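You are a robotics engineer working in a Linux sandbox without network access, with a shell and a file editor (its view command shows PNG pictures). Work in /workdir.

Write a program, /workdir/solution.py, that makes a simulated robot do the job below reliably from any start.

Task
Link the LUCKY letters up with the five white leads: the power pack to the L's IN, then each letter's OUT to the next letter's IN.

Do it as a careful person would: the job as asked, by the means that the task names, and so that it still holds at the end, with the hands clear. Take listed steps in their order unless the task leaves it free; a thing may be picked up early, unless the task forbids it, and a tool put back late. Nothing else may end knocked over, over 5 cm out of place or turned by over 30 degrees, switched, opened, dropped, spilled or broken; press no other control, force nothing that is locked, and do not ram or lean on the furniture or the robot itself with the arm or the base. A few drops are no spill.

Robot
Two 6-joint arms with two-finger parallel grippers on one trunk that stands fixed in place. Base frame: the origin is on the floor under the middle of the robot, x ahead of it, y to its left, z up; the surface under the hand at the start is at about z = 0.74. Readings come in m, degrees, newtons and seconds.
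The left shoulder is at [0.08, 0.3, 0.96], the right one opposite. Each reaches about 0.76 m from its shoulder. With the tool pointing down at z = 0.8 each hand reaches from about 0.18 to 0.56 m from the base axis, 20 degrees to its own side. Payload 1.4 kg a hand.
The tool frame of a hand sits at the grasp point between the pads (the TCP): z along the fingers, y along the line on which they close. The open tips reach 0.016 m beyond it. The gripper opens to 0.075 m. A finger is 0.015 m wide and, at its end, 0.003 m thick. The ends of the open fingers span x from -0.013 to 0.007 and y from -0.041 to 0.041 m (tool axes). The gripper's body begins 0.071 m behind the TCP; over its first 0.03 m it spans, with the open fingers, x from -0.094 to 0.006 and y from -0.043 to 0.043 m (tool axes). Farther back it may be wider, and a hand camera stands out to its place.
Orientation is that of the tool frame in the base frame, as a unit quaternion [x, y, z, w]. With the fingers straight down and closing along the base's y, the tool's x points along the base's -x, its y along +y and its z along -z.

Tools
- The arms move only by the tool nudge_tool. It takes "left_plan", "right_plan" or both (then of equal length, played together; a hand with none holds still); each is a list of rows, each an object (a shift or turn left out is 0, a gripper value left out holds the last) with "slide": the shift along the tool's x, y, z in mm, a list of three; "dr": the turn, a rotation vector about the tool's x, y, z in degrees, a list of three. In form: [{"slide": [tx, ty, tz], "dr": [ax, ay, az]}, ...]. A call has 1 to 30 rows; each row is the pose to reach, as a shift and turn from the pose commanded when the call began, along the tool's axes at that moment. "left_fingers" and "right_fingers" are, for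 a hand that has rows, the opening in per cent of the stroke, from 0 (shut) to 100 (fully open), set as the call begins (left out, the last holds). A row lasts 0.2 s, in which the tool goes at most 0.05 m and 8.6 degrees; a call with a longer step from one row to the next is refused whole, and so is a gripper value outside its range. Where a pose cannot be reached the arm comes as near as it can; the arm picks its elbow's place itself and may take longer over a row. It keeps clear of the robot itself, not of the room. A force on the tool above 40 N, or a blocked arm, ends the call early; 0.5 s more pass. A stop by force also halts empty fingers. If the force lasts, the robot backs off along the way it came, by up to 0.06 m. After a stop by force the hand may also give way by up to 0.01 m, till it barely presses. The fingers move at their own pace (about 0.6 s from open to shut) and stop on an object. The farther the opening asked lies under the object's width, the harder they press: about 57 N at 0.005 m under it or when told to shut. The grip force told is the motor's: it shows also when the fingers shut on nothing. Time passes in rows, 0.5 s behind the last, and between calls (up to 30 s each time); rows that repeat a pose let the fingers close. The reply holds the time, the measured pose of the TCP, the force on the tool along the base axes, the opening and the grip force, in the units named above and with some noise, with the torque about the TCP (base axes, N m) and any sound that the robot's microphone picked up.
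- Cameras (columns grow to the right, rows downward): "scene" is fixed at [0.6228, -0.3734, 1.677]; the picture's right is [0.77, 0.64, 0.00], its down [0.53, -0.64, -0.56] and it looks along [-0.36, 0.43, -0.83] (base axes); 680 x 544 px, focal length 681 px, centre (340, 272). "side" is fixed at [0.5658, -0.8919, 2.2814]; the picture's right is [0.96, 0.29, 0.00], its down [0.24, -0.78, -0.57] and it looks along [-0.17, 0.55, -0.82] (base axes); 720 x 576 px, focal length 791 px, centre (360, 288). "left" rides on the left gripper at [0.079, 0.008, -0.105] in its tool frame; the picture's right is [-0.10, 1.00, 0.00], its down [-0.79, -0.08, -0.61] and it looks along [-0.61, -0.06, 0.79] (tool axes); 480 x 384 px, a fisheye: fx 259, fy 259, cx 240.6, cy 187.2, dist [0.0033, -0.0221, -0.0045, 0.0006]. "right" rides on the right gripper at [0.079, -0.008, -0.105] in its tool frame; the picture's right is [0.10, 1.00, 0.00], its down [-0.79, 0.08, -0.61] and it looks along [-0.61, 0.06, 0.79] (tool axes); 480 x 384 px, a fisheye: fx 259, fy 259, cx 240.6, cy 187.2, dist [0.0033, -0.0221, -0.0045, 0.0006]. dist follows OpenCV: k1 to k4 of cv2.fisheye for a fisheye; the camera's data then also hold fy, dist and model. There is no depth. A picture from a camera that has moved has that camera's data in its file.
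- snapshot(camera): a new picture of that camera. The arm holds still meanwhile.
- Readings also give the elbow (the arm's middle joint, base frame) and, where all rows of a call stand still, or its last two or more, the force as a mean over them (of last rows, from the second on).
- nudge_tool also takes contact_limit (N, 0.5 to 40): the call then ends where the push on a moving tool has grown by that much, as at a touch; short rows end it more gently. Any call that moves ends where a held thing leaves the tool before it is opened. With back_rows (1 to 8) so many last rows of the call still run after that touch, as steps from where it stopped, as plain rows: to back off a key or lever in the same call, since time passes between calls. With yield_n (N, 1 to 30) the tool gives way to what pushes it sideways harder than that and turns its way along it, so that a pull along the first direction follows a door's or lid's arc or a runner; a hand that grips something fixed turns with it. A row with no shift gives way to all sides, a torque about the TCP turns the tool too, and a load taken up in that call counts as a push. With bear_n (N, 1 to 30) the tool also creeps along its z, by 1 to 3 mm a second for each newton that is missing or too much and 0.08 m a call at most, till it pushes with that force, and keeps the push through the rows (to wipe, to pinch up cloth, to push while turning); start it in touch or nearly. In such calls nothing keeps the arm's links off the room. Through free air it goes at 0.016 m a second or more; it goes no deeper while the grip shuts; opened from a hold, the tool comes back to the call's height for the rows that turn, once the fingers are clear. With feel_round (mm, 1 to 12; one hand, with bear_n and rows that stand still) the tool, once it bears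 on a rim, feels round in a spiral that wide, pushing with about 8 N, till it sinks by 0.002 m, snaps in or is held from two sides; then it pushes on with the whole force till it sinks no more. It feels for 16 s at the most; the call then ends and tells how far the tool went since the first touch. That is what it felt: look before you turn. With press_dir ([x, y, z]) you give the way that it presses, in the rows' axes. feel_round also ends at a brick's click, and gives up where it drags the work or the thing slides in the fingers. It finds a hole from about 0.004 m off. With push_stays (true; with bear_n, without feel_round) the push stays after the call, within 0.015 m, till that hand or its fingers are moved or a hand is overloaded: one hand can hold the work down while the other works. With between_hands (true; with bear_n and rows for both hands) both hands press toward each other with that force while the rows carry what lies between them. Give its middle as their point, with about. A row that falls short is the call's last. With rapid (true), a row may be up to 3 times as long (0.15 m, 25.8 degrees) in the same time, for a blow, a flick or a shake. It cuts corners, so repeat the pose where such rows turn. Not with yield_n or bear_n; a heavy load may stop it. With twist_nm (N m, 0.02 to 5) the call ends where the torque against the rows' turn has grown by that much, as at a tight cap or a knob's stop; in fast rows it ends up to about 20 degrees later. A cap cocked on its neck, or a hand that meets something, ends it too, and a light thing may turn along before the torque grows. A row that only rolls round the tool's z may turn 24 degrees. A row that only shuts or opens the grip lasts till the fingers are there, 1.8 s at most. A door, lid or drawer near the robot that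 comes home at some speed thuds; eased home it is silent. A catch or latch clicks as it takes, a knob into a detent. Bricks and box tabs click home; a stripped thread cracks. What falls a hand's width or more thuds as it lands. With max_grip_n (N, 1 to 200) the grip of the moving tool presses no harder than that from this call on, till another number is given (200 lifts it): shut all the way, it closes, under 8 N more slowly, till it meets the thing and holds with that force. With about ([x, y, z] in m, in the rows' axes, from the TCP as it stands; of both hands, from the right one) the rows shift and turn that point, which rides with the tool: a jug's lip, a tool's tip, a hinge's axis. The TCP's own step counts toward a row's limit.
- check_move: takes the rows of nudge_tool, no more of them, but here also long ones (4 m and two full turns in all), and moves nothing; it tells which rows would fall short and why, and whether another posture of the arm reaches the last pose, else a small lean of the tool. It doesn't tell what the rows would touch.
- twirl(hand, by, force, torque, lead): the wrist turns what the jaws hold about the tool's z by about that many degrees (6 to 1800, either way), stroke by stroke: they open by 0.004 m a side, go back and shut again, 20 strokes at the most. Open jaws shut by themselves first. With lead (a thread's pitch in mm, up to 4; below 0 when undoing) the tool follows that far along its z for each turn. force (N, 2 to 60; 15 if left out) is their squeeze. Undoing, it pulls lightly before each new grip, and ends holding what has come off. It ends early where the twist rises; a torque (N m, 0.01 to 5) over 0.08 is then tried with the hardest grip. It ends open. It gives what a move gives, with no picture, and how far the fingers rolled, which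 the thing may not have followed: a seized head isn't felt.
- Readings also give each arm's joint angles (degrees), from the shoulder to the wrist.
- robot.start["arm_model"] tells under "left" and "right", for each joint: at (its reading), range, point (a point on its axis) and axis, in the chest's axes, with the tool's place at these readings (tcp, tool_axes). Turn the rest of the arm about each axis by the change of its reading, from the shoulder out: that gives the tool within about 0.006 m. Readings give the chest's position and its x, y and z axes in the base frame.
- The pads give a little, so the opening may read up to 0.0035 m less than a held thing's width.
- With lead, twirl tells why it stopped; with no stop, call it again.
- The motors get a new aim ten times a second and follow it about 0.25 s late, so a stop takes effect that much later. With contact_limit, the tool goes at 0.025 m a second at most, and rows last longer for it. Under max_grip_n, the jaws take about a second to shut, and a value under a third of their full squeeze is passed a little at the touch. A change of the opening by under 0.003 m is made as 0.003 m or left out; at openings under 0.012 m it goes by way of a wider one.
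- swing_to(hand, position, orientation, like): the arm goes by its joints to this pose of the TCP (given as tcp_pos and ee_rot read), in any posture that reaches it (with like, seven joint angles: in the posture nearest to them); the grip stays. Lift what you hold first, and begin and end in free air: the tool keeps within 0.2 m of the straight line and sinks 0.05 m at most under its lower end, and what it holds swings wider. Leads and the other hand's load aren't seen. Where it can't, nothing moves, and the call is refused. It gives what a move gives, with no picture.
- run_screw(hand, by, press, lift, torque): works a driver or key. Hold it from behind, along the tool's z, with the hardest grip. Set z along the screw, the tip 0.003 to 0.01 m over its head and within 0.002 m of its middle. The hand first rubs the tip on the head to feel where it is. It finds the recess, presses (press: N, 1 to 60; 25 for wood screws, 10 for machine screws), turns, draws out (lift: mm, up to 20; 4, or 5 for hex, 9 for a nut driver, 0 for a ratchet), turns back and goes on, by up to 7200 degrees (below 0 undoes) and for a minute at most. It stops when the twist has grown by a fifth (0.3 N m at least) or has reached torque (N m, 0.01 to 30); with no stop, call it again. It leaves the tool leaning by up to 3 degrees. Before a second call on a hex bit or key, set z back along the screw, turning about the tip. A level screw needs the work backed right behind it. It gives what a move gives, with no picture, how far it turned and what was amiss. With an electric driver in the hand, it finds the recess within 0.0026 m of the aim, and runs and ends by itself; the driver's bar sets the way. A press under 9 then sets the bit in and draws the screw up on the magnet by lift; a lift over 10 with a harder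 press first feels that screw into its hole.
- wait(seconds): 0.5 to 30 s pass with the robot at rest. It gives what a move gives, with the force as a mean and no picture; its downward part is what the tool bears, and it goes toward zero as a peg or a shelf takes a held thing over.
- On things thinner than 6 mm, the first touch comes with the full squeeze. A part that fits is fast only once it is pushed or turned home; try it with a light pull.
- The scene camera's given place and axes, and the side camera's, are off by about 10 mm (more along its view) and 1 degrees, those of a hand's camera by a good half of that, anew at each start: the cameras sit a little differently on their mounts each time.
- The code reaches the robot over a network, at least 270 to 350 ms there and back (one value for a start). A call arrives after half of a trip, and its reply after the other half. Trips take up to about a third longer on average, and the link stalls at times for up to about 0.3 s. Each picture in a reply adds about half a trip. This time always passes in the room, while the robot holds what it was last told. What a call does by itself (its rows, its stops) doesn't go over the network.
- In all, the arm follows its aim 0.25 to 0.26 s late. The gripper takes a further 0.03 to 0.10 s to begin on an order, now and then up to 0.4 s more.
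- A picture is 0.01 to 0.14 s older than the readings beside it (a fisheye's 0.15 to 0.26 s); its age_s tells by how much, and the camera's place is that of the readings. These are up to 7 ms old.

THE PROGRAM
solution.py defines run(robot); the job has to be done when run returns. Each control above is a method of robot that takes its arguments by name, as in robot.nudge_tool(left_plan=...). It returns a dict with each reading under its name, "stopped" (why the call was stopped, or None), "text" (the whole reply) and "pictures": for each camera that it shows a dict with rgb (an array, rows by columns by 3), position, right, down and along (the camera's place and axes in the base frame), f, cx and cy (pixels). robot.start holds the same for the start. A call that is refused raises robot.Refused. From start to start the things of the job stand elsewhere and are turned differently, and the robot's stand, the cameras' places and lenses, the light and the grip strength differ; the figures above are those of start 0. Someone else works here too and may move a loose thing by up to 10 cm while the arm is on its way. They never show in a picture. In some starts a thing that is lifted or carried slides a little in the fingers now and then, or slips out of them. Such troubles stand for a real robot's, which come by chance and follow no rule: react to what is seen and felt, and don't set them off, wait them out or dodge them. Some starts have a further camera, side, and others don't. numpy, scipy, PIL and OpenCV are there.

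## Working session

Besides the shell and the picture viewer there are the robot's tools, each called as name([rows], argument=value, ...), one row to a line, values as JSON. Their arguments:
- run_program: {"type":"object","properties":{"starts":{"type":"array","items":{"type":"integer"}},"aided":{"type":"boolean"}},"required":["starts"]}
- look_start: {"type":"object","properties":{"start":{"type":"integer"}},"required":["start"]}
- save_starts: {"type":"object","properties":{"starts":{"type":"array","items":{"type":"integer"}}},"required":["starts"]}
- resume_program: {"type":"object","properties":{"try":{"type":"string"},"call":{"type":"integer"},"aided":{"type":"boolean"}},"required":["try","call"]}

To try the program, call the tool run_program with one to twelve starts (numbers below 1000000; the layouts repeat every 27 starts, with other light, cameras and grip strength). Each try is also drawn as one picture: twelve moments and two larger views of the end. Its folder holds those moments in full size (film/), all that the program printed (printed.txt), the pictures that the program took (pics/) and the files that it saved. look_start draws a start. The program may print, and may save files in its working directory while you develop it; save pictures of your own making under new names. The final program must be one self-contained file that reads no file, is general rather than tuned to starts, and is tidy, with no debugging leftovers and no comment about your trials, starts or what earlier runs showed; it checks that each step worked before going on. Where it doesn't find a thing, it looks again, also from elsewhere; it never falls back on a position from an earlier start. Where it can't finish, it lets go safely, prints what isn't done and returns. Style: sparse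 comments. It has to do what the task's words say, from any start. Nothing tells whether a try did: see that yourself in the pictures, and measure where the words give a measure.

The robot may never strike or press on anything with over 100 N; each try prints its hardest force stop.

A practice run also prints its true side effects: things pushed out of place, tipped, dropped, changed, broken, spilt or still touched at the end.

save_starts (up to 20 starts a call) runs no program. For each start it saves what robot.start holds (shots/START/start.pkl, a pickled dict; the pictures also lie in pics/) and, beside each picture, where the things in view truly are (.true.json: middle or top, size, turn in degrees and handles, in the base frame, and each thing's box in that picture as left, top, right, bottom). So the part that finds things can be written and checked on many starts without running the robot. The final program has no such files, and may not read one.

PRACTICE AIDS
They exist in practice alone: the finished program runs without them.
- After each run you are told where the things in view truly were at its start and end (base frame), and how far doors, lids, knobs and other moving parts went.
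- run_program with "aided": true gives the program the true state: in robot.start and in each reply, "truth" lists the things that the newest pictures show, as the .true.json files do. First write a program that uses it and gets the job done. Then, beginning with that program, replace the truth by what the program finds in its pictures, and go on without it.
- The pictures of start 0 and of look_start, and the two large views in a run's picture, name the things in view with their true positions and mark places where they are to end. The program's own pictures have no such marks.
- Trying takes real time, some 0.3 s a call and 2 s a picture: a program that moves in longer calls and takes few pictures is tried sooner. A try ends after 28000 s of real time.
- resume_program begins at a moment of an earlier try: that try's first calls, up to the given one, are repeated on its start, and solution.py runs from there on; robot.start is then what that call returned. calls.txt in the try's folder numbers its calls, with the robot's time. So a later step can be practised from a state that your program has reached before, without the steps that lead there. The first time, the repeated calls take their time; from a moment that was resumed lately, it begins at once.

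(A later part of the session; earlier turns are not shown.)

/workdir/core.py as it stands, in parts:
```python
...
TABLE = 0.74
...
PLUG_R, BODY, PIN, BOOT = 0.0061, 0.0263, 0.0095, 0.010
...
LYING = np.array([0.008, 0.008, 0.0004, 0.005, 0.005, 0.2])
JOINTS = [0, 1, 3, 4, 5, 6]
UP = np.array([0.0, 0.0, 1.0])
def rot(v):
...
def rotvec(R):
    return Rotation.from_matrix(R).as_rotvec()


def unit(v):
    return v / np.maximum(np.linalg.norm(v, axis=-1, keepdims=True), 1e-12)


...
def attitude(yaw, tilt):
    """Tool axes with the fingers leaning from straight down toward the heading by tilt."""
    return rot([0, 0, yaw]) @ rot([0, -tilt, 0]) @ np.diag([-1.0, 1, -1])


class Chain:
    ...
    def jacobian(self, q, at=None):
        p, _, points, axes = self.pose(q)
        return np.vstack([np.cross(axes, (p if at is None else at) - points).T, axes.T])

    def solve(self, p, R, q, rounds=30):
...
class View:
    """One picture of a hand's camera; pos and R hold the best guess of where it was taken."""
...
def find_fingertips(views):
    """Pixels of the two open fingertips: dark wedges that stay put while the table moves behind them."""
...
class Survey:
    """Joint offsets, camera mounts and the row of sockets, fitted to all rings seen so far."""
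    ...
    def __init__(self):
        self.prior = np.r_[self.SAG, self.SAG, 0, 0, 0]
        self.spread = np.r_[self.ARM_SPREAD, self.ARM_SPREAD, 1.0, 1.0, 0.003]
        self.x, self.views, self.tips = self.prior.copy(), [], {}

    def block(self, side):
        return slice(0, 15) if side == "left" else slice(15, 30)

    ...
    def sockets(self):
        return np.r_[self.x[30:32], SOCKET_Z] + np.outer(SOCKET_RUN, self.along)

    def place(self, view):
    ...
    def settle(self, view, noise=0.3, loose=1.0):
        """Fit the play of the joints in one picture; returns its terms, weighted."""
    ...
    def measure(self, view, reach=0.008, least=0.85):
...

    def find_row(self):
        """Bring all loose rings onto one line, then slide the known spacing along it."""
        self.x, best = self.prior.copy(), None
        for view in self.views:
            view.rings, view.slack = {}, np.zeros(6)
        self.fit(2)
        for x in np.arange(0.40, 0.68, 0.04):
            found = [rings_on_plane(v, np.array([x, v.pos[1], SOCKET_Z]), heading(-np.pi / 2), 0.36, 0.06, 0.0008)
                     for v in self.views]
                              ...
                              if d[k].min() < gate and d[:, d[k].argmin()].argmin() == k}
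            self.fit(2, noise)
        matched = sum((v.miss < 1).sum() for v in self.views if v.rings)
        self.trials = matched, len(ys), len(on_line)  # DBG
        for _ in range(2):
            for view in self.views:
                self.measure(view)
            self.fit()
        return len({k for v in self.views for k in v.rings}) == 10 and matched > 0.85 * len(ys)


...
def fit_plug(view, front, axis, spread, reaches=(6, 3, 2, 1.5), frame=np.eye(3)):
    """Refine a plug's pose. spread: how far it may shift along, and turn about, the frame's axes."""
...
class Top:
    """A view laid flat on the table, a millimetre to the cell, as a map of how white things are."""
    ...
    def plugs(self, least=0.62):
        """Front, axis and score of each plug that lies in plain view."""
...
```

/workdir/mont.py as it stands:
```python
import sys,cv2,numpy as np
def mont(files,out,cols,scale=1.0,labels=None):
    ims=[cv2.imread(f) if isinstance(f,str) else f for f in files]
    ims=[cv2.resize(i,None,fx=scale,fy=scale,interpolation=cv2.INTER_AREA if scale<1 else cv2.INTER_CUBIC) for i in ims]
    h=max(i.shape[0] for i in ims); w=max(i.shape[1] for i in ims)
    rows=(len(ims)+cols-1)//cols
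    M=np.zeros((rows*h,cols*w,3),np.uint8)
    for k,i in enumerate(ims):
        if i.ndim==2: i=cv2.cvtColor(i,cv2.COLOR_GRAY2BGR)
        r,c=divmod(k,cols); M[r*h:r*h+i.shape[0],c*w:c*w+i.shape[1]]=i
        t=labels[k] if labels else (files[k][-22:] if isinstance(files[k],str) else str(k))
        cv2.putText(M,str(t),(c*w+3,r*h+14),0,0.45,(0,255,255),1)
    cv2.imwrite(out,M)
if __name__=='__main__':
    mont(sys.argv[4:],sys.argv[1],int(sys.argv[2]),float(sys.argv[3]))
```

View /workdir/v/a.png

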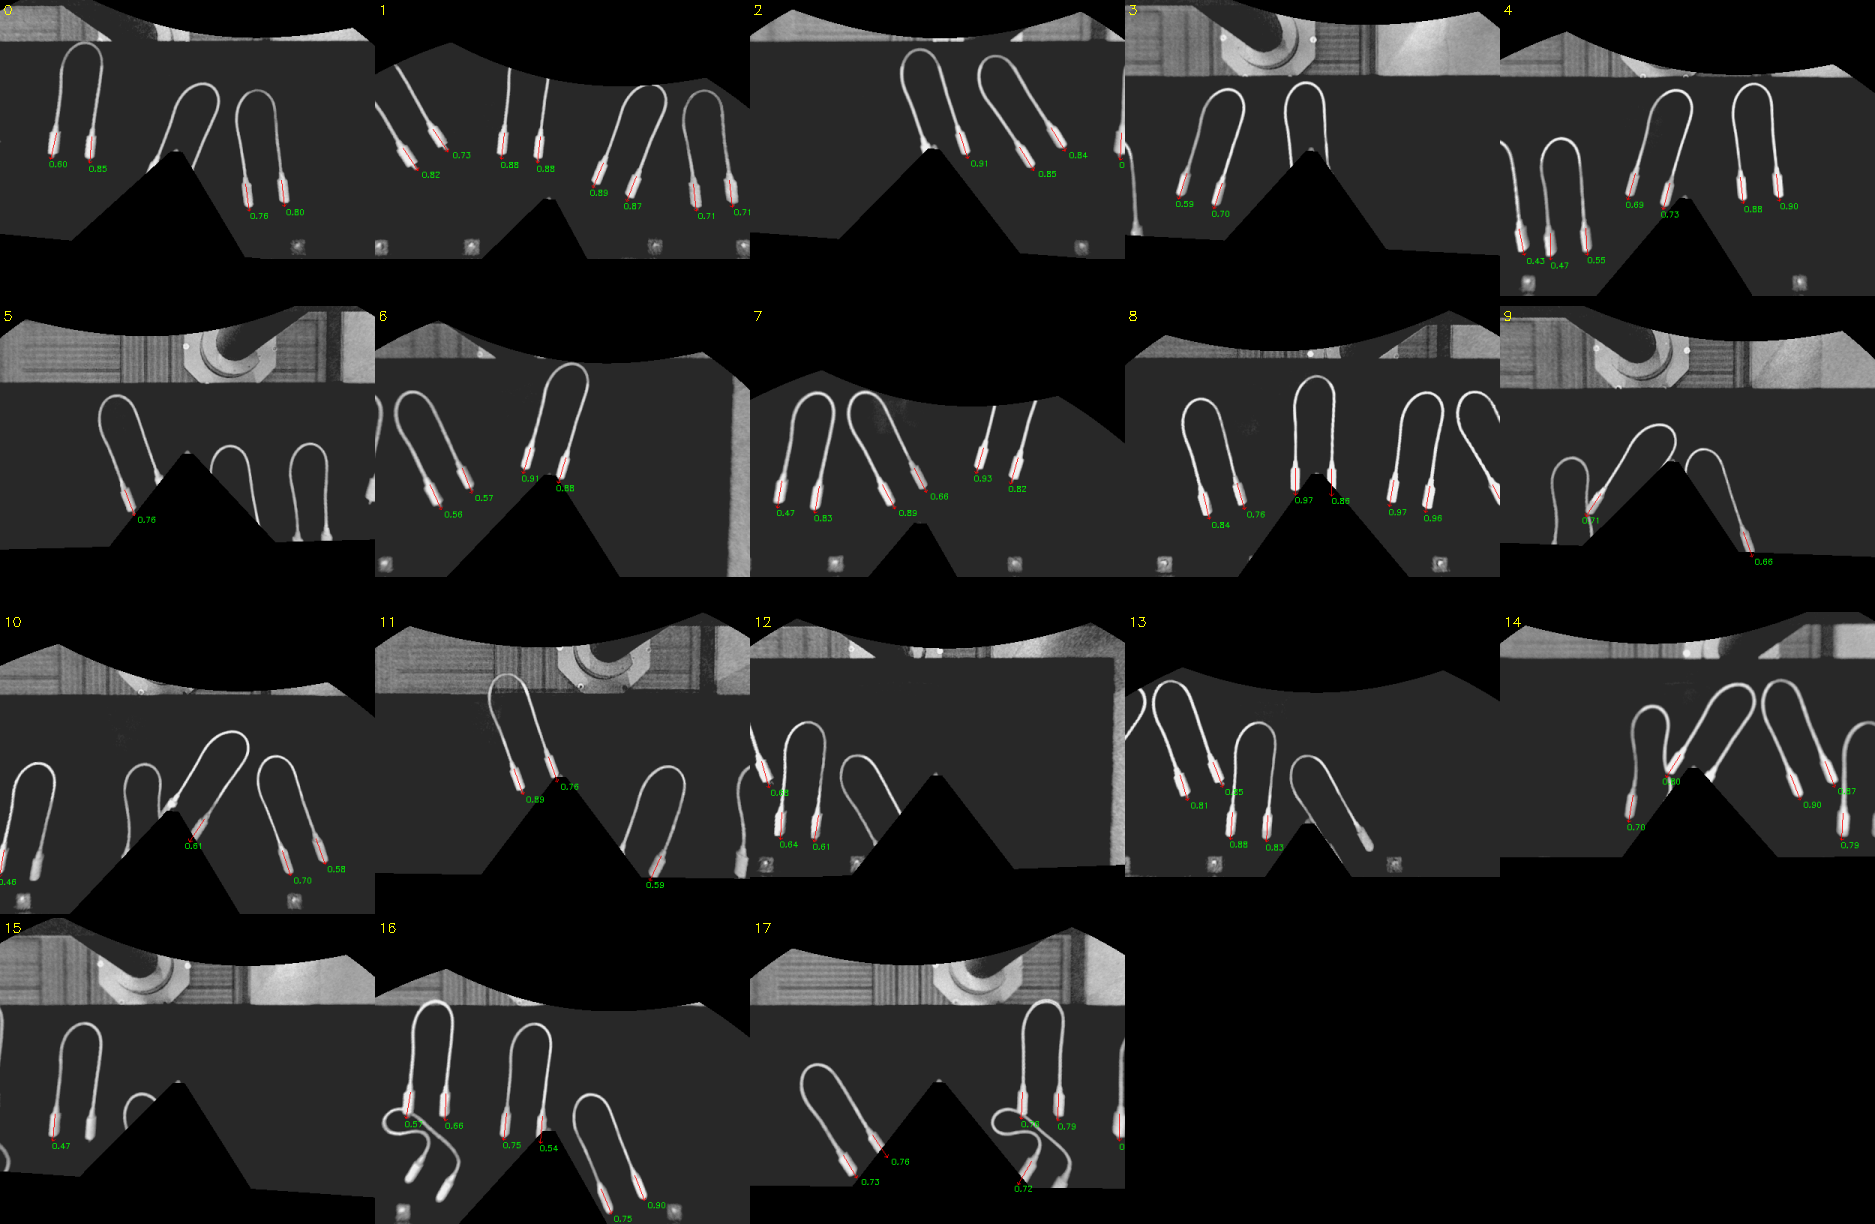

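```bash
cd /workdir && df -h . | tail -1 && cat > hand.py <<'E'
from core import *


class Hand:
    """One arm, moved in the surveyed frame, with the friction of its joints allowed for."""

    FRICTION = np.radians([0.25, 1.15, 0.7, 0.62, 0.65, 0.56])

    def __init__(self, robot, side, survey):
        self.robot, self.side, self.survey = robot, side, survey
        self.sign = 1 if side == "left" else -1
        self.chain = Chain(robot.start["arm_model"][side], np.array(robot.start["chest position"]))
        self.read(robot.start)
        self.aim, self.slack = self.q, np.zeros(6)
        self.up, self.down = self.FRICTION, -self.FRICTION

    def read(self, reply):
        R = Rotation.from_quat(reply[self.side + "_ee_rot"]).as_matrix()
        q = np.radians(reply[self.side + "_joint angles"])[JOINTS]
        self.q = self.chain.solve(np.array(reply[self.side + "_tcp_pos"]), R, q, 3)
        self.force = np.array(reply[self.side + "_ft_force"])
        self.gap = reply[self.side + "_finger_gap"]
        self.reply = reply  # DBG

    def pose(self, q=None):
        x = self.survey.x[self.survey.block(self.side)]
        p, R = self.chain.pose((self.q if q is None else q) + x[:6] + self.slack)[:2]
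        return p + x[12:], R

    def joints(self, p, R, q=None):
        x = self.survey.x[self.survey.block(self.side)]
        offset = x[:6] + self.slack
        return self.chain.solve(p - x[12:], R, (self.q if q is None else q) + offset) - offset

    def send(self, aims, fingers=None, **limits):
        """Play joint aims as rows; returns whether all of them ran."""
        while aims:
            p0, R0 = self.chain.pose(self.aim)[:2]
            part, aims, before = aims[:30], aims[30:], self.q
            rows = [{"slide": (R0.T @ (p - p0) * 1000).tolist(), "dr": np.degrees(rotvec(R0.T @ R)).tolist()}
                    for p, R, *_ in map(self.chain.pose, part)]
            order = {self.side + "_plan": rows, **limits}
            if fingers is not None:
                order[self.side + "_fingers"] = fingers
            reply = self.robot.nudge_tool(**order)
            self.read(reply)
            self.aim = self.q if reply["stopped"] else part[-1]
            if reply["stopped"]:
                return False
            self.learn(self.q - before)
        return True

    def learn(self, moved):
        """A joint that moved now trails its aim by just its friction."""
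        lag, least = self.aim - self.q, np.radians(0.12)
        up = np.where(moved > least, lag, np.maximum(self.up, lag))
        down = np.where(moved < -least, lag, np.minimum(self.down, lag))
        self.down = np.where(moved > least, np.minimum(down, up - self.FRICTION), down)
        self.up = np.where(moved < -least, np.maximum(up, down + self.FRICTION), up)

    def path(self, p, R, pace=0.025, start=None):
        q = self.q if start is None else start
        p0, R0 = self.pose(q)
        turn = rotvec(R0.T @ R)
        n = int(np.ceil(max(np.linalg.norm(p - p0) / pace, np.linalg.norm(turn) / np.radians(5), 1)))
        path = []
        for k in range(1, n + 1):
            q = self.joints(p0 + (p - p0) * k / n, R0 @ rot(turn * k / n), q)
            path.append(q)
        return path

    def move(self, p, R, pace=0.025, hold=1, **options):
        self.up, self.down = self.FRICTION, -self.FRICTION
        aims, last, lead = [], self.q, np.clip(self.aim - self.q, self.down, self.up)
        for q in self.path(np.asarray(p, float), R, pace):
            lead = np.clip(lead + 4 * (q - last), self.down, self.up)
            aims.append(q + lead)
            last = q
        return self.send(aims + aims[-1:] * hold, **options)

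    def step(self, p, R, gain=0.8, **options):
        """A small move: each joint that has to turn is led by the friction it last showed."""
        d, least = self.joints(p, R) - self.q, np.radians(0.05)
        rest = np.clip(self.aim - self.q, 0.7 * self.down + 0.3 * self.up, 0.3 * self.down + 0.7 * self.up)
        lead = np.where(d > least, self.up + gain * d, np.where(d < -least, self.down + gain * d, rest))
        return self.send([self.q + lead], **options)

    def grip(self, opening, **options):
        return self.send([self.aim] * 2, fingers=opening, **options)

    def look(self, reach=0.008):
        picture = self.robot.snapshot(camera=self.side)["pictures"][self.side]
        view = View(picture, self.side, self.chain, self.q, self.gap)
        self.survey.add(view, reach)
        self.slack = view.slack
        return view
E
python3 - <<'E'
s=open('/workdir/core.py').read()
s=s.replace('''    def find_row(self):''','''    def add(self, view, reach):
        self.place(view)
        if self.found:
            self.measure(view, reach)
            if view.rings:
                self.settle(view)

    def find_row(self):''')
s=s.replace("self.x, self.views, self.tips = self.prior.copy(), [], {}","self.x, self.views, self.tips, self.found = self.prior.copy(), [], {}, False")
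s=s.replace("        return len({k for v in self.views for k in v.rings}) == 10 and matched > 0.85 * len(ys)","        self.found = len({k for v in self.views for k in v.rings}) == 10 and matched > 0.85 * len(ys)\n        return self.found")
open('/workdir/core.py','w').write(s)
E
cat > rec.py <<'E'
"""dev: recording proxy"""
import pickle,copy,numpy as np,core
np.set_printoptions(suppress=True,linewidth=200,precision=2)
class Rec:
    def __init__(s,robot):
        s.robot=robot;s.start=robot.start;s.Refused=robot.Refused;s.calls=[];s.f=open('out.txt','w');s.views=[];s.n=0;s.last=robot.start;s.keep={}
        o=core.View.__init__
        def init(v,*a): o(v,*a);v.call=s.n;v.truth=s.last.get('truth');s.views.append(v)
        core.View.__init__=init
    def __getattr__(s,k):
        def call(**kw):
            r=getattr(s.robot,k)(**kw)
            s.n+=1
            s.last=r;s.calls.append((k,kw,{a:b for a,b in r.items() if a!='pictures'}))
            if r.get('stopped'): s.log('STOP',r['stopped'])
            return r
        return call
    def log(s,*a): print('[%d]'%s.n,*a,file=s.f,flush=True)
    def dump(s,**kw):
        for v in s.views: v.rgb=v.white=None;v.lens={a:b for a,b in v.lens.items() if a!='rgb'}
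        pickle.dump(dict(calls=s.calls,views=s.views,start={a:b for a,b in s.start.items() if a!='pictures'},**kw,**s.keep),open('log.pkl','wb'))
def load(d):
    import glob,cv2
    L=pickle.load(open(d+'/log.pkl','rb'));F=[f for f in sorted(glob.glob(d+'/pics/*.png'),key=lambda f:int(f.split('/')[-1].split('_')[0])) if not f.split('/')[-1].startswith('000') and f.endswith(('left.png','right.png'))]
    for v,f in zip(L['views'],F): v.file=f
    return L
def fill(v):
    import cv2
    if v.rgb is None:
        v.rgb=cv2.imread(v.file)[...,::-1].copy();v.white=v.rgb[...,2]-np.float32(.45)*v.rgb[...,0]
    return v
E
cat > exp.py <<'E'
from hand import *
rad=np.radians
TILT=rad(46)
def calibrate(robot,S,H):
    for h in H:
        V=[]
        for x,y,z,yaw,tilt in[(.32,.30,.87,0,-10),(.30,.15,.87,0,-10),(.30,.02,.86,-15,5),(.33,-.05,.84,-20,38),(.31,.10,.84,25,30),(.36,.20,.83,-20,38),(.33,.28,.83,10,35),(.30,.32,.88,0,0)]:
            h.move([x,y*h.sign,z],attitude(rad(yaw*h.sign),rad(tilt)),hold=3,fingers=100);V.append(h.look())
        S.views+=V;S.tips[h.side]=V[0],find_fingertips(V)
    robot.log('row',S.find_row(),S.trials,S.x[30:]*1000)
    for h in H: robot.log(np.degrees(S.x[S.block(h.side)][:9]),S.x[S.block(h.side)][9:]*1000)
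def top(robot,h,y,x=.33):
    h.move([x,y,.88],attitude(0,rad(-12)),hold=3,fingers=0);v=h.look();return Top(v,h.survey.x[30])
def err(h,p,R):
    a,B=h.pose();return np.r_[(a-p)*1000,np.degrees(rotvec(B@R.T))]
def grasp(robot,h,f,a,back=.017,high=.0185):
    for k in range(2):
        R=attitude(np.arctan2(a[1],a[0]),TILT);p=f-a*(back+.0065);p[2]=TABLE+high
        h.move(p+UP*(.05,.022)[k],R,hold=2,fingers=42);v=h.look()
        f,a,q=fit_plug(v,f,a,LYING);robot.log('hover',f*1000,a,q,len(v.rings),err(h,p,R))
    R=attitude(np.arctan2(a[1],a[0]),TILT);p=f-a*(back+.0065);p[2]=TABLE+high
    h.move(p+UP*.006,R,pace=.01);robot.log('down',err(h,p,R),h.force)
    for k in range(4):
        h.step(p,R);e=err(h,p,R);robot.log('step',e,h.force)
        if abs(e[2])<1 and abs(e[:2]).max()<2: break
    v=h.look();f,a,q=fit_plug(v,f,a,LYING,(3,2,1.5));robot.log('at',f*1000,q,err(h,p,R),(f-v.tcp)@v.axes*1000)
    h.grip(0);robot.log('shut',h.gap,err(h,p,R))
    lf,la=(f-v.tcp)@v.axes,a@v.axes;lf[1]=0;la[1]=0;la=unit(la)
    lf,la=inhand(robot,h,h.look(),lf,la)
    h.move(p+UP*.025,R,pace=.01,hold=2)
    return inhand(robot,h,h.look(),lf,la)
def inhand(robot,h,v,lf,la):
    fr=np.array([la,[0,1,0],np.cross(la,[0,1,0])]).T
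    f,a,q=fit_plug(v,v.tcp+v.axes@lf,v.axes@la,np.array([.002,.002,.002,.001,.04,.02]),(4,2,1.5),v.axes@fr)
    lf,la=(f-v.tcp)@v.axes,a@v.axes;robot.log('inhand',lf*1000,np.degrees([np.arctan2(la[0],la[2]),la[1]]),'%.2f'%q,h.gap,len(v.rings))
    return lf,la
def target(S,k,lf,la,out):
    R=attitude(S.yaw,0)@rot([0,np.pi/2+np.arctan2(la[0],la[2]),0]).T
    R=attitude(S.yaw,np.pi/2+np.arctan2(la[0],la[2]))
    return S.sockets()[k]-S.inward*out-R@lf,R
def miss(h,k,lf,la):
    p,R=h.pose();return (p+R@(lf+la*PIN)-h.survey.sockets()[k])*1000,np.degrees(R@la)[1:]
def truth(robot):
    t=robot.last.get('truth') or [];t=t['things'] if isinstance(t,dict) else t
    return [(np.array(x['centre'])*1000,x['yaw'],x['tilt']) for x in t if x['name']=='barrel plug']
E
cat > solution.py <<'E'
import sys; sys.path.insert(0,'/workdir')
from exp import *
from rec import Rec
def run(robot):
    robot=Rec(robot);S=Survey();H=[Hand(robot,s,S) for s in('left','right')];h=H[0]
    try:
        calibrate(robot,S,H)
        P=sorted(top(robot,h,S.x[31]-.06,.37).plugs(),key=lambda p:-p[0][1]);robot.log([p[0] for p in P])
        lf,la=grasp(robot,h,*P[0][:2])
        p,R=target(S,0,lf,la,PIN+.025);h.move(p+UP*.01,R,hold=2);lf,la=inhand(robot,h,h.look(),lf,la)
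        p,R=target(S,0,lf,la,PIN+.008);h.move(p,R,pace=.01)
        for out in(.007,.005,.004,.003,.002,.001,0):
            v=h.look();lf,la=inhand(robot,h,v,lf,la);robot.log('  miss',*miss(h,0,lf,la),h.force,0 in v.rings)
            h.step(*target(S,0,lf,la,PIN+out))
        for k in range(14):
            v=h.look();lf,la=inhand(robot,h,v,lf,la);robot.log('  push',*miss(h,0,lf,la),h.force,0 in v.rings,np.degrees(h.aim-h.q),h.reply['text'][-150:] if 'sound' in h.reply['text'].lower() else '')
            J=h.chain.jacobian(h.q,h.pose()[0]+h.pose()[1]@(lf+la*PIN))[:3]
            if not h.send([h.aim+J.T@S.inward*2.5/np.array([80,80,80,40,40,40.])]): break
        robot.log(h.reply['text'])
        h.send([h.q]*2);h.look();h.grip(40);h.look();p,R=h.pose();h.move(p+[-.02,0,.05],R);h.look();robot.log(truth(robot))
        top(robot,h,S.x[31]-.06,.37);robot.log(truth(robot))
    finally: robot.dump(S=S)
E
```

```text
/dev/vda        252G  2.1G   80G   3% /
```

run_program(starts=[0], aided=true)

```text
start 0: the program crashed; ended at 113 s after 91 calls; force stops 0; side effects: mq lead0 a is still touched; picture: runs/008_start0/film.png
truly, at the start (base frame, m): link lead middle [0.304, 0.309, 0.743]; barrel plug middle [0.384, 0.342, 0.746], turned -83.0 degrees; barrel plug middle [0.389, 0.294, 0.746], turned -83.0 degrees; link lead middle [0.292, 0.221, 0.743]; barrel plug middle [0.377, 0.212, 0.746], turned -112.0 degrees; barrel plug middle [0.36, 0.168, 0.746], turned -112.0 degrees; link lead middle [0.24, 0.073, 0.743]; barrel plug middle [0.325, 0.088, 0.746], turned -96.0 degrees; barrel plug middle [0.32, 0.04, 0.746], turned -96.0 degrees; link lead middle [0.254, -0.11, 0.743]; barrel plug middle [0.312, -0.046, 0.746], turned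 -58.0 degrees; barrel plug middle [0.337, -0.086, 0.746], turned -58.0 degrees; link lead middle [0.249, -0.217, 0.743]; barrel plug middle [0.32, -0.169, 0.746], turned -72.0 degrees; barrel plug middle [0.335, -0.214, 0.746], turned -72.0 degrees; peg board middle [0.375, -0.475, 0.856], turned 0.0 degrees
truly, at the end (base frame, m): link lead middle [0.358, 0.354, 0.752]; barrel plug middle [0.457, 0.355, 0.767], turned -90.0 degrees; barrel plug middle [0.402, 0.285, 0.746], turned -118.0 degrees; link lead middle [0.292, 0.221, 0.743]; barrel plug middle [0.377, 0.212, 0.746], turned -112.0 degrees; barrel plug middle [0.36, 0.168, 0.746], turned -112.0 degrees; link lead middle [0.24, 0.073, 0.743]; barrel plug middle [0.325, 0.088, 0.746], turned -96.0 degrees; barrel plug middle [0.32, 0.04, 0.746], turned -96.0 degrees; link lead middle [0.254, -0.11, 0.743]; barrel plug middle [0.312, -0.046, 0.746], turned -58.0 degrees; barrel plug middle [0.337, -0.086, 0.746], turned -58.0 degrees; link lead middle [0.249, -0.217, 0.743]; barrel plug middle [0.32, -0.169, 0.746], turned -72.0 degrees; barrel plug middle [0.335, -0.214, 0.746], turned -72.0 degrees; peg board middle [0.375, -0.475, 0.856], turned 0.0 degrees
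Traceback (most recent call last):
  File "solution.py", line 20, in run
    h.send([h.q]*2);h.look();h.grip(40);h.look();p,R=h.pose();h.move(p+[-.02,0,.05],R);h.look();robot.log(truth(robot))
    ~~~~~~^^^^^^^^^
  File "/workdir/hand.py", line 45, in send
    reply = self.robot.nudge_tool(**order)
  File "/workdir/rec.py", line 12, in call
    r=getattr(s.robot,k)(**kw)
Refused: row 1 steps farther than a row can; nothing moved
```

```bash
cd /workdir && cat runs/008_start0/out.txt; ls runs/008_start0/pics/*.png | tail -30 | tr '\n' ' '; F=($(ls runs/008_start0/pics/*left.png | tail -26)); python3 mont.py v/a.png 3 1 ${F[1]} ${F[3]} ${F[5]} ${F[11]} ${F[16]} ${F[25]}
```

```text
[32] row True (np.int64(82), 82, 82) [464.18 358.54   1.38]
[32] [ 0.57  0.62  0.2   1.85  1.72 -2.07 -0.29  0.04 -0.03] [2.1  2.94 4.19 1.3  0.87 0.51]
[32] [-0.02  0.7   0.26  0.88 -0.56  6.29 -0.63 -0.08 -0.25] [ 2.21  5.74 11.41 -1.3  -0.87  1.99]
[34] [array([0.39, 0.35, 0.75]), array([0.39, 0.3 , 0.75]), array([0.38, 0.21, 0.75]), array([0.36, 0.17, 0.75]), array([0.33, 0.08, 0.75])]
[36] hover [385.72 347.36 745.94] [ 0.99  0.11 -0.  ] 1.0 5 [-5.62 -4.19 44.07 -0.29  1.66 -0.7 ]
[38] hover [385.22 347.4  745.9 ] [ 0.99  0.12 -0.  ] 1.0 5 [-6.72 -1.36 17.37 -0.19  1.27 -0.23]
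[39] down [-2.6  -0.19  3.18  0.1   0.78  0.06] [-2.6  0.8  4.9]
[40] step [-1.07  0.83 -0.    0.02  0.16  0.03] [0.  0.  3.7]
[41] at [384.32 347.38 745.93] 0.9322244 [-1.17  1.14  0.11  0.08  0.15  0.05] [-7.35 -1.23 25.79]
[42] shut 0.0101 [-0.13  0.95  0.87  0.09 -0.11  0.06]
[43] inhand [-6.44  0.   26.64] [-42.97  -0.69] 0.81 0.0101 4
[45] inhand [-5.27  0.09 25.08] [-42.45  -1.16] 0.78 0.0101 4
[47] inhand [-4.81 -0.39 24.53] [-41.89  -1.65] 0.72 0.0101 4
[49] inhand [-4.27 -0.12 23.62] [-41.96  -1.77] 0.75 0.0101 3
[49]   miss [-12.56   3.    -3.63] [-0.99 -0.98] [-5.   0.3  3.2] False
[51] inhand [-3.78 -0.4  22.62] [-42.05  -1.5 ] 0.81 0.0101 3
[51]   miss [-8.99  1.15 -0.17] [-1.24 -0.07] [-2.7  0.3  1. ] False
[53] inhand [-3.47 -0.16 23.18] [-41.88  -1.51] 0.81 0.0101 3
[53]   miss [-5.59 -0.9   0.16] [-1.61  0.09] [-3.5 -0.4  3.2] False
[55] inhand [-3.3   0.15 22.78] [-41.84  -1.56] 0.84 0.0101 3
[55]   miss [-5.01 -0.65 -0.91] [-1.58 -0.28] [-4.9  0.7  3. ] False
[57] inhand [-3.53 -0.03 22.88] [-41.77  -1.36] 0.88 0.0101 3
[57]   miss [-4.35 -0.69 -0.99] [-1.2  -0.22] [-4.3 -0.3  3.4] False
[59] inhand [-3.22  0.2  23.09] [-42.24  -1.13] 0.78 0.0101 3
[59]   miss [-3.75 -0.53 -0.97] [-1.1   0.28] [-7.   0.3  4. ] False
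[61] inhand [-4.04  0.04 21.81] [-44.63  -0.99] 0.81 0.01 3
[61]   miss [-4.71 -0.44 -1.06] [-0.9   1.54] [-3.2 -0.4 -2.6] False
[63] inhand [-4.64  0.12 21.17] [-47.92  -0.87] 0.78 0.0097 3
[63]   push [-4.58 -0.35 -0.84] [-0.62  3.28] [-3.8 -0.2 -3.2] False [ 0.36 -1.12 -1.37 -0.17  1.03 -0.63] 
[65] inhand [-5.09  0.33 21.17] [-49.71  -0.71] 0.81 0.0099 3
[65]   push [-4.   -0.28 -1.01] [-0.39  4.38] [-4.6  0.5 -2.7] False [ 0.17 -1.45 -1.49 -2.16  0.46 -0.65] 
[67] inhand [-6.07  0.64 21.04] [-53.21   0.1 ] 0.72 0.0097 3
[67]   push [-2.83  0.11  0.67] [0.29 7.63] [-4.7  0.3 -5.5] False [ 0.21 -1.69 -1.87 -3.56  0.37 -0.57] 
[69] inhand [-6.66  0.65 21.5 ] [-54.16   0.52] 0.75 0.0097 3
[69]   push [-2.03  0.3   0.84] [0.74 8.38] [-4.7  0.2 -6.4] False [ 0.26 -1.98 -2.42 -4.69  0.24 -0.6 ] 
[71] inhand [-6.53  0.37 21.74] [-54.42   0.53] 0.78 0.0097 3
[71]   push [-1.3   0.33  1.02] [0.92 8.43] [-6.1  1.2 -7.3] False [ 0.22 -2.22 -2.83 -6.03 -0.11 -0.74] 
[73] inhand [-6.93  0.54 22.09] [-54.39   0.5 ] 0.78 0.0097 3
[73]   push [-0.7   0.23  0.98] [0.77 7.95] [-6.5  0.  -7.4] False [ 0.29 -2.44 -3.11 -7.78 -0.11 -0.66] 
[75] inhand [-6.96  0.38 22.59] [-54.25   0.52] 0.75 0.0096 3
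[75]   push [-0.06  0.01  0.88] [0.64 7.53] [-8.4  0.  -9. ] False [ 0.36 -2.7  -3.51 -9.26 -0.2  -0.55] 
[77] inhand [-7.03  0.19 22.84] [-54.15   0.53] 0.78 0.0096 3
[77]   push [ 0.43 -0.03  0.81] [0.67 7.36] [-8.9  1.1 -8.2] False [  0.4   -3.02  -4.14 -10.18  -0.43  -0.56] 
[79] inhand [-7.05  0.48 22.67] [-52.85   0.55] 0.81 0.0096 3
[79]   push [0.2  0.15 1.05] [0.69 5.87] [-9.5  0.3 -9.1] False [  0.53  -3.18  -4.7  -11.46  -0.4   -0.58] 
[81] inhand [-6.5   0.15 23.33] [-50.99   0.25] 0.86 0.0094 3
[81]   push [ 1.08 -0.11  0.77] [0.4  3.72] [-11.6  -0.4  -8.5] False [  0.55  -3.36  -4.94 -13.17  -0.57  -0.61] 
[83] inhand [-5.83  0.53 23.38] [-49.63   0.33] 0.82 0.0094 3
[83]   push [ 1.76 -0.06  0.88] [0.34 2.22] [-14.6  -1.2  -7.9] False [  0.62  -3.62  -5.26 -14.61  -0.55  -0.57] 
[85] inhand [-5.55  0.47 23.42] [-49.07   0.19] 0.81 0.0092 3
[85]   push [ 1.79 -0.22  0.81] [0.22 1.57] [-15.1   0.4  -7.5] False [  0.6   -3.9   -5.89 -15.63  -0.83  -0.62] 
[87] inhand [-5.09  0.46 23.22] [-48.7    0.07] 0.84 0.0092 3
[87]   push [ 1.95 -0.26  0.93] [0.   0.76] [-16.3  -0.4  -8.5] False [  0.64  -4.17  -6.02 -17.5   -0.95  -0.51] 
[89] inhand [-5.15  0.34 23.97] [-46.15   0.32] 0.79 0.0092 3
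[89]   push [ 2.91 -0.15  1.02] [ 0.17 -1.86] [-18.4  -1.3  -8.5] False [  0.74  -4.3   -6.57 -18.74  -0.99  -0.42] 
[90] time: 112.5
left_tcp_pos: [0.452, 0.354, 0.7957]
left_ee_rot: [-0.01, 0.92, -0.014, 0.391]
left_ft_force: [-19.2, -0.2, -8.3]
left_wrist_torque: [-0.04, 0.18, 0.01]
left_finger_gap: 0.0091
left_gripper_force: 57.4
left_joint angles: [-10.9, 21.6, 0.0, 138.8, -25.7, 81.1, -6.0]
left_elbow: [0.175, 0.3221, 1.2061]
right_tcp_pos: [0.3027, -0.3201, 0.8835]
right_ee_rot: [-0.001, 1.0, 0.003, 0.004]
right_ft_force: [-2.8, 1.3, 0.0]
right_wrist_torque: [-0.06, -0.05, -0.05]
right_finger_gap: 0.075
right_gripper_force: 0.0
right_joint angles: [-4.2, 7.1, 0.0, 119.5, 52.9, 89.7, -4.2]
right_elbow: [0.1131, -0.304, 1.2221]
left joints allow a turn about the tool's z of: [110.0, -120.0]
chest position: [-0.0004, -0.0, 0.96]
chest axes: [[1.0, 0.0, 0.0004], [0.0, 1.0, 0.0], [-0.0004, 0.0, 1.0]]
runs/008_start0/pics/037_right.png runs/008_start0/pics/040_right.png runs/008_start0/pics/043_left.png runs/008_start0/pics/045_left.png runs/008_start0/pics/048_left.png runs/008_start0/pics/051_left.png runs/008_start0/pics/054_left.png runs/008_start0/pics/056_left.png runs/008_start0/pics/058_left.png runs/008_start0/pics/061_left.png runs/008_start0/pics/063_left.png runs/008_start0/pics/065_left.png runs/008_start0/pics/068_left.png runs/008_start0/pics/070_left.png runs/008_start0/pics/072_left.png runs/008_start0/pics/075_left.png runs/008_start0/pics/077_left.png runs/008_start0/pics/079_left.png runs/008_start0/pics/081_left.png runs/008_start0/pics/084_left.png runs/008_start0/pics/086_left.png runs/008_start0/pics/088_left.png runs/008_start0/pics/091_left.png runs/008_start0/pics/093_left.png runs/008_start0/pics/095_left.png runs/008_start0/pics/097_left.png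 runs/008_start0/pics/100_left.png runs/008_start0/pics/102_left.png runs/008_start0/pics/104_left.png runs/008_start0/pics/106_left.png 
```

View /workdir/v/a.png

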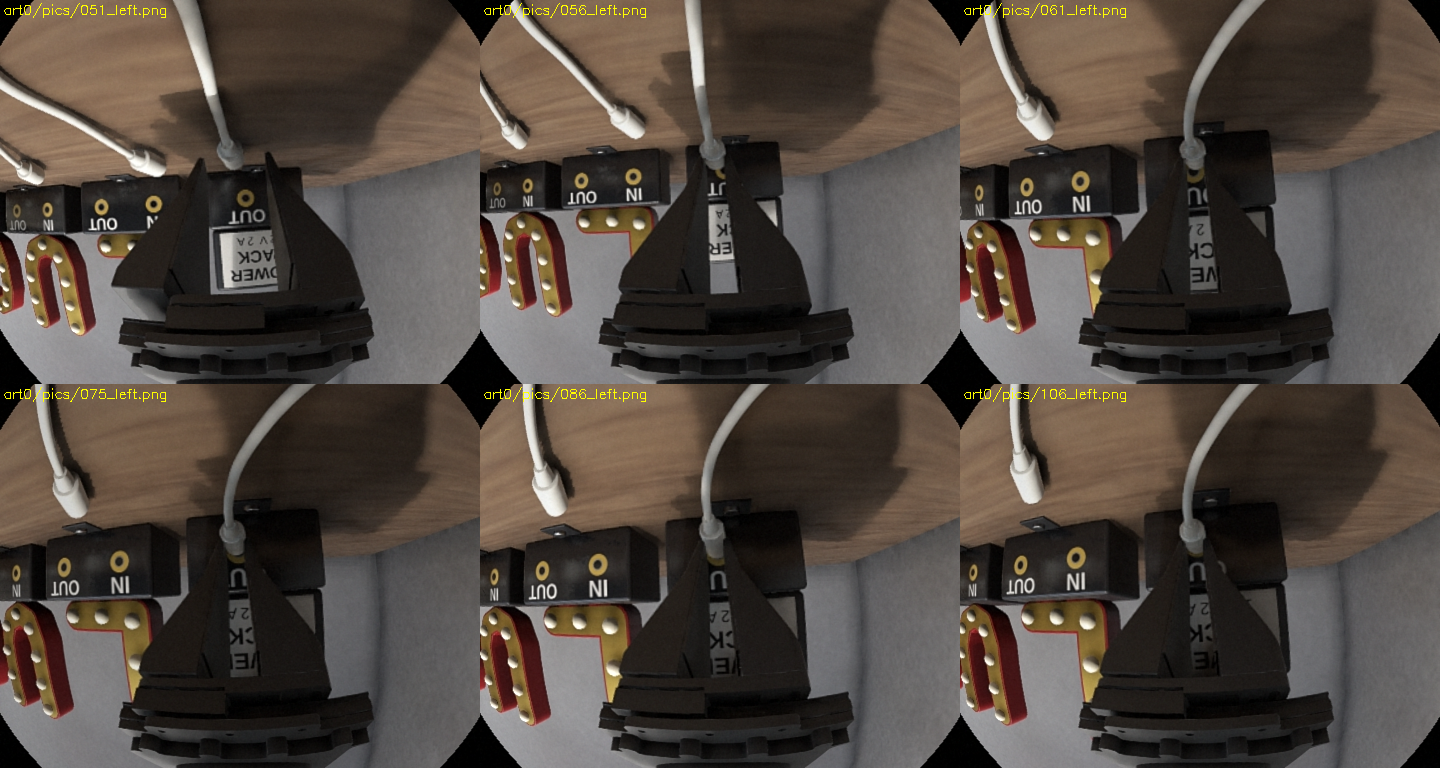

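```bash
cd /workdir && cat > t7.py <<'E'
from exp import *
import rec
from mont import mont
L=rec.load('runs/008_start0');S=L['S'];st=L['start']
ch=Chain(st['arm_model']['left'],np.array(st['chest position']))
cp,cR=np.array(st['left_tcp_pos']),Rotation.from_quat(st['left_ee_rot']).as_matrix();T=[];E=[]
for n,(k,kw,r) in enumerate(L['calls']):
    if k=='nudge_tool' and 'left_plan' in kw:
        row=kw['left_plan'][-1];cp,cR=cp+cR@row['slide']/1000,cR@rot(np.radians(row['dr']))
        q=ch.solve(np.array(r['left_tcp_pos']),Rotation.from_quat(r['left_ee_rot']).as_matrix(),np.radians(r['left_joint angles'])[JOINTS]);qc=ch.solve(cp,cR,q)
        T.append(-ch.jacobian(q).T@np.r_[r['left_ft_force'],r['left_wrist_torque']]);E.append(qc-q)
T=np.array(T);E=np.array(E)
for j in range(6):
    a=np.polyfit(E[:,j],T[:,j],1);print(j,a,np.std(np.polyval(a,E[:,j])-T[:,j]))
print(np.c_[np.degrees(E),T][-16:])
for v in L['views'][19:]:
    t=L['calls'][v.call-1][2].get('truth');t=t['things'] if isinstance(t,dict) else t
    t=[x for x in t if x['name']=='barrel plug'][0];S.place(v);print(v.call,np.array(t['centre'])*1000,t['yaw'],t['tilt'],t['foot_top_z'],v.tcp*1000,'%.1f'%np.degrees(np.arctan2(v.axes[0,2],-v.axes[2,2])))
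ims=[]
for v in [L['views'][i] for i in(19,20,21,22,23,26,28,29,32,36,40,43)]:
    rec.fill(v);ims.append(np.clip(v.rgb[125:200,200:270,::-1]*1.7,0,255).astype(np.uint8))
mont(ims,'v/a.png',6,4.4)
E
python3 t7.py
```

```text
0 [50.51  0.06] 0.2634187645519907
1 [72.55 -0.46] 0.9037801894194868
2 [86.36  0.09] 0.5187540760117926
3 [14.76 -0.18] 0.7455454175384862
4 [ 6.43 -0.07] 0.18512038065136793
5 [4.12 0.01] 0.079181160021783
[[  0.25  -1.12  -0.78  -0.39   0.92  -0.26   0.02  -1.42  -1.93  -0.92   0.03  -0.05]
 [  0.36  -1.12  -1.37  -0.17   1.03  -0.63   0.13  -1.72  -2.3   -1.09  -0.01  -0.04]
 [  0.17  -1.45  -1.49  -2.16   0.46  -0.65   0.42  -1.69  -2.48  -1.18  -0.14   0.01]
 [  0.21  -1.69  -1.87  -3.56   0.37  -0.57   0.37  -2.75  -3.29  -1.63  -0.19   0.01]
 [  0.26  -1.98  -2.42  -4.69   0.24  -0.6    0.33  -3.13  -3.58  -1.8   -0.16  -0.01]
 [  0.22  -2.22  -2.83  -6.03  -0.11  -0.74   0.74  -3.7   -4.35  -2.19  -0.34   0.08]
 [  0.29  -2.44  -3.11  -7.78  -0.11  -0.66   0.37  -3.84  -4.64  -2.32  -0.22  -0.02]
 [  0.36  -2.7   -3.51  -9.26  -0.2   -0.55   0.48  -4.75  -5.84  -2.91  -0.26  -0.03]
 [  0.4   -3.02  -4.14 -10.18  -0.43  -0.56   0.91  -4.53  -5.77  -2.88  -0.43   0.04]
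 [  0.53  -3.18  -4.7  -11.46  -0.4   -0.58   0.6   -5.03  -6.37  -3.19  -0.31   0.02]
 [  0.55  -3.36  -4.94 -13.17  -0.57  -0.61   0.51  -5.17  -7.12  -3.54  -0.3   -0.01]
 [  0.62  -3.62  -5.26 -14.61  -0.55  -0.57   0.32  -5.49  -8.26  -4.09  -0.15  -0.07]
 [  0.6   -3.9   -5.89 -15.63  -0.83  -0.62   0.93  -5.41  -8.27  -4.11  -0.38   0.02]
 [  0.64  -4.17  -6.02 -17.5   -0.95  -0.51   0.7   -6.02  -9.11  -4.54  -0.28  -0.05]
 [  0.74  -4.3   -6.57 -18.74  -0.99  -0.42   0.48  -6.41 -10.06  -5.02  -0.2   -0.07]
 [  0.74  -4.37  -7.23 -19.75  -1.28  -0.59   0.97  -6.4  -10.23  -5.1   -0.41  -0.03]]
41 [384. 342. 746.] -83.0 90 [0.74, 0.752] [360.72 345.76 758.61] 45.6
43 [383. 343. 746.] -84.0 90 [0.74, 0.753] [361.98 345.72 759.58] 46.0
45 [383. 343. 771.] -84.0 90 [0.764, 0.777] [361.95 344.95 784.42] 46.1
47 [430. 353. 774.] -91.0 91 [0.767, 0.781] [408.5 357.5 786.3] 47.6
49 [443. 358. 761.] -90.0 91 [0.754, 0.768] [421.92 361.53 773.49] 47.1
51 [448. 356. 764.] -91.0 92 [0.757, 0.771] [426.38 360.19 776.21] 47.9
53 [451. 354. 765.] -91.0 92 [0.757, 0.772] [429.5  358.12 777.01] 48.2
55 [451. 354. 764.] -91.0 92 [0.756, 0.771] [430.57 358.   775.96] 47.9
57 [452. 354. 763.] -91.0 92 [0.756, 0.771] [430.96 358.05 775.73] 48.0
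59 [452. 354. 763.] -91.0 92 [0.756, 0.771] [431.62 358.04 776.03] 48.0
61 [452. 354. 762.] -91.0 95 [0.754, 0.771] [431.3  358.27 774.63] 46.9
63 [452. 354. 762.] -91.0 96 [0.753, 0.771] [431.8  358.17 774.19] 45.4
65 [452. 354. 761.] -91.0 97 [0.752, 0.771] [432.22 357.91 773.74] 44.7
67 [454. 354. 762.] -89.0 101 [0.751, 0.772] [432.87 357.89 774.18] 44.4
69 [454. 354. 762.] -89.0 101 [0.751, 0.772] [432.98 357.98 774.2 ] 44.3
71 [454. 354. 762.] -89.0 100 [0.751, 0.772] [433.68 358.16 774.71] 44.0
73 [455. 355. 762.] -89.0 100 [0.752, 0.772] [433.82 357.98 774.89] 43.6
75 [455. 355. 762.] -89.0 99 [0.752, 0.772] [434.15 357.98 775.3 ] 43.3
77 [455. 355. 762.] -89.0 99 [0.753, 0.772] [434.43 358.08 775.42] 43.2
79 [455. 355. 763.] -89.0 97 [0.754, 0.772] [434.31 358.   775.84] 43.0
81 [455. 355. 764.] -89.0 96 [0.755, 0.772] [435.19 358.1  776.87] 42.7
83 [456. 355. 764.] -89.0 94 [0.757, 0.772] [436.34 357.84 777.78] 42.6
85 [456. 355. 765.] -89.0 94 [0.757, 0.772] [436.57 357.73 778.07] 42.5
87 [456. 355. 765.] -89.0 93 [0.758, 0.772] [437.29 357.76 778.63] 42.1
89 [457. 355. 766.] -90.0 89 [0.76, 0.773] [437.74 357.98 779.7 ] 42.0
```

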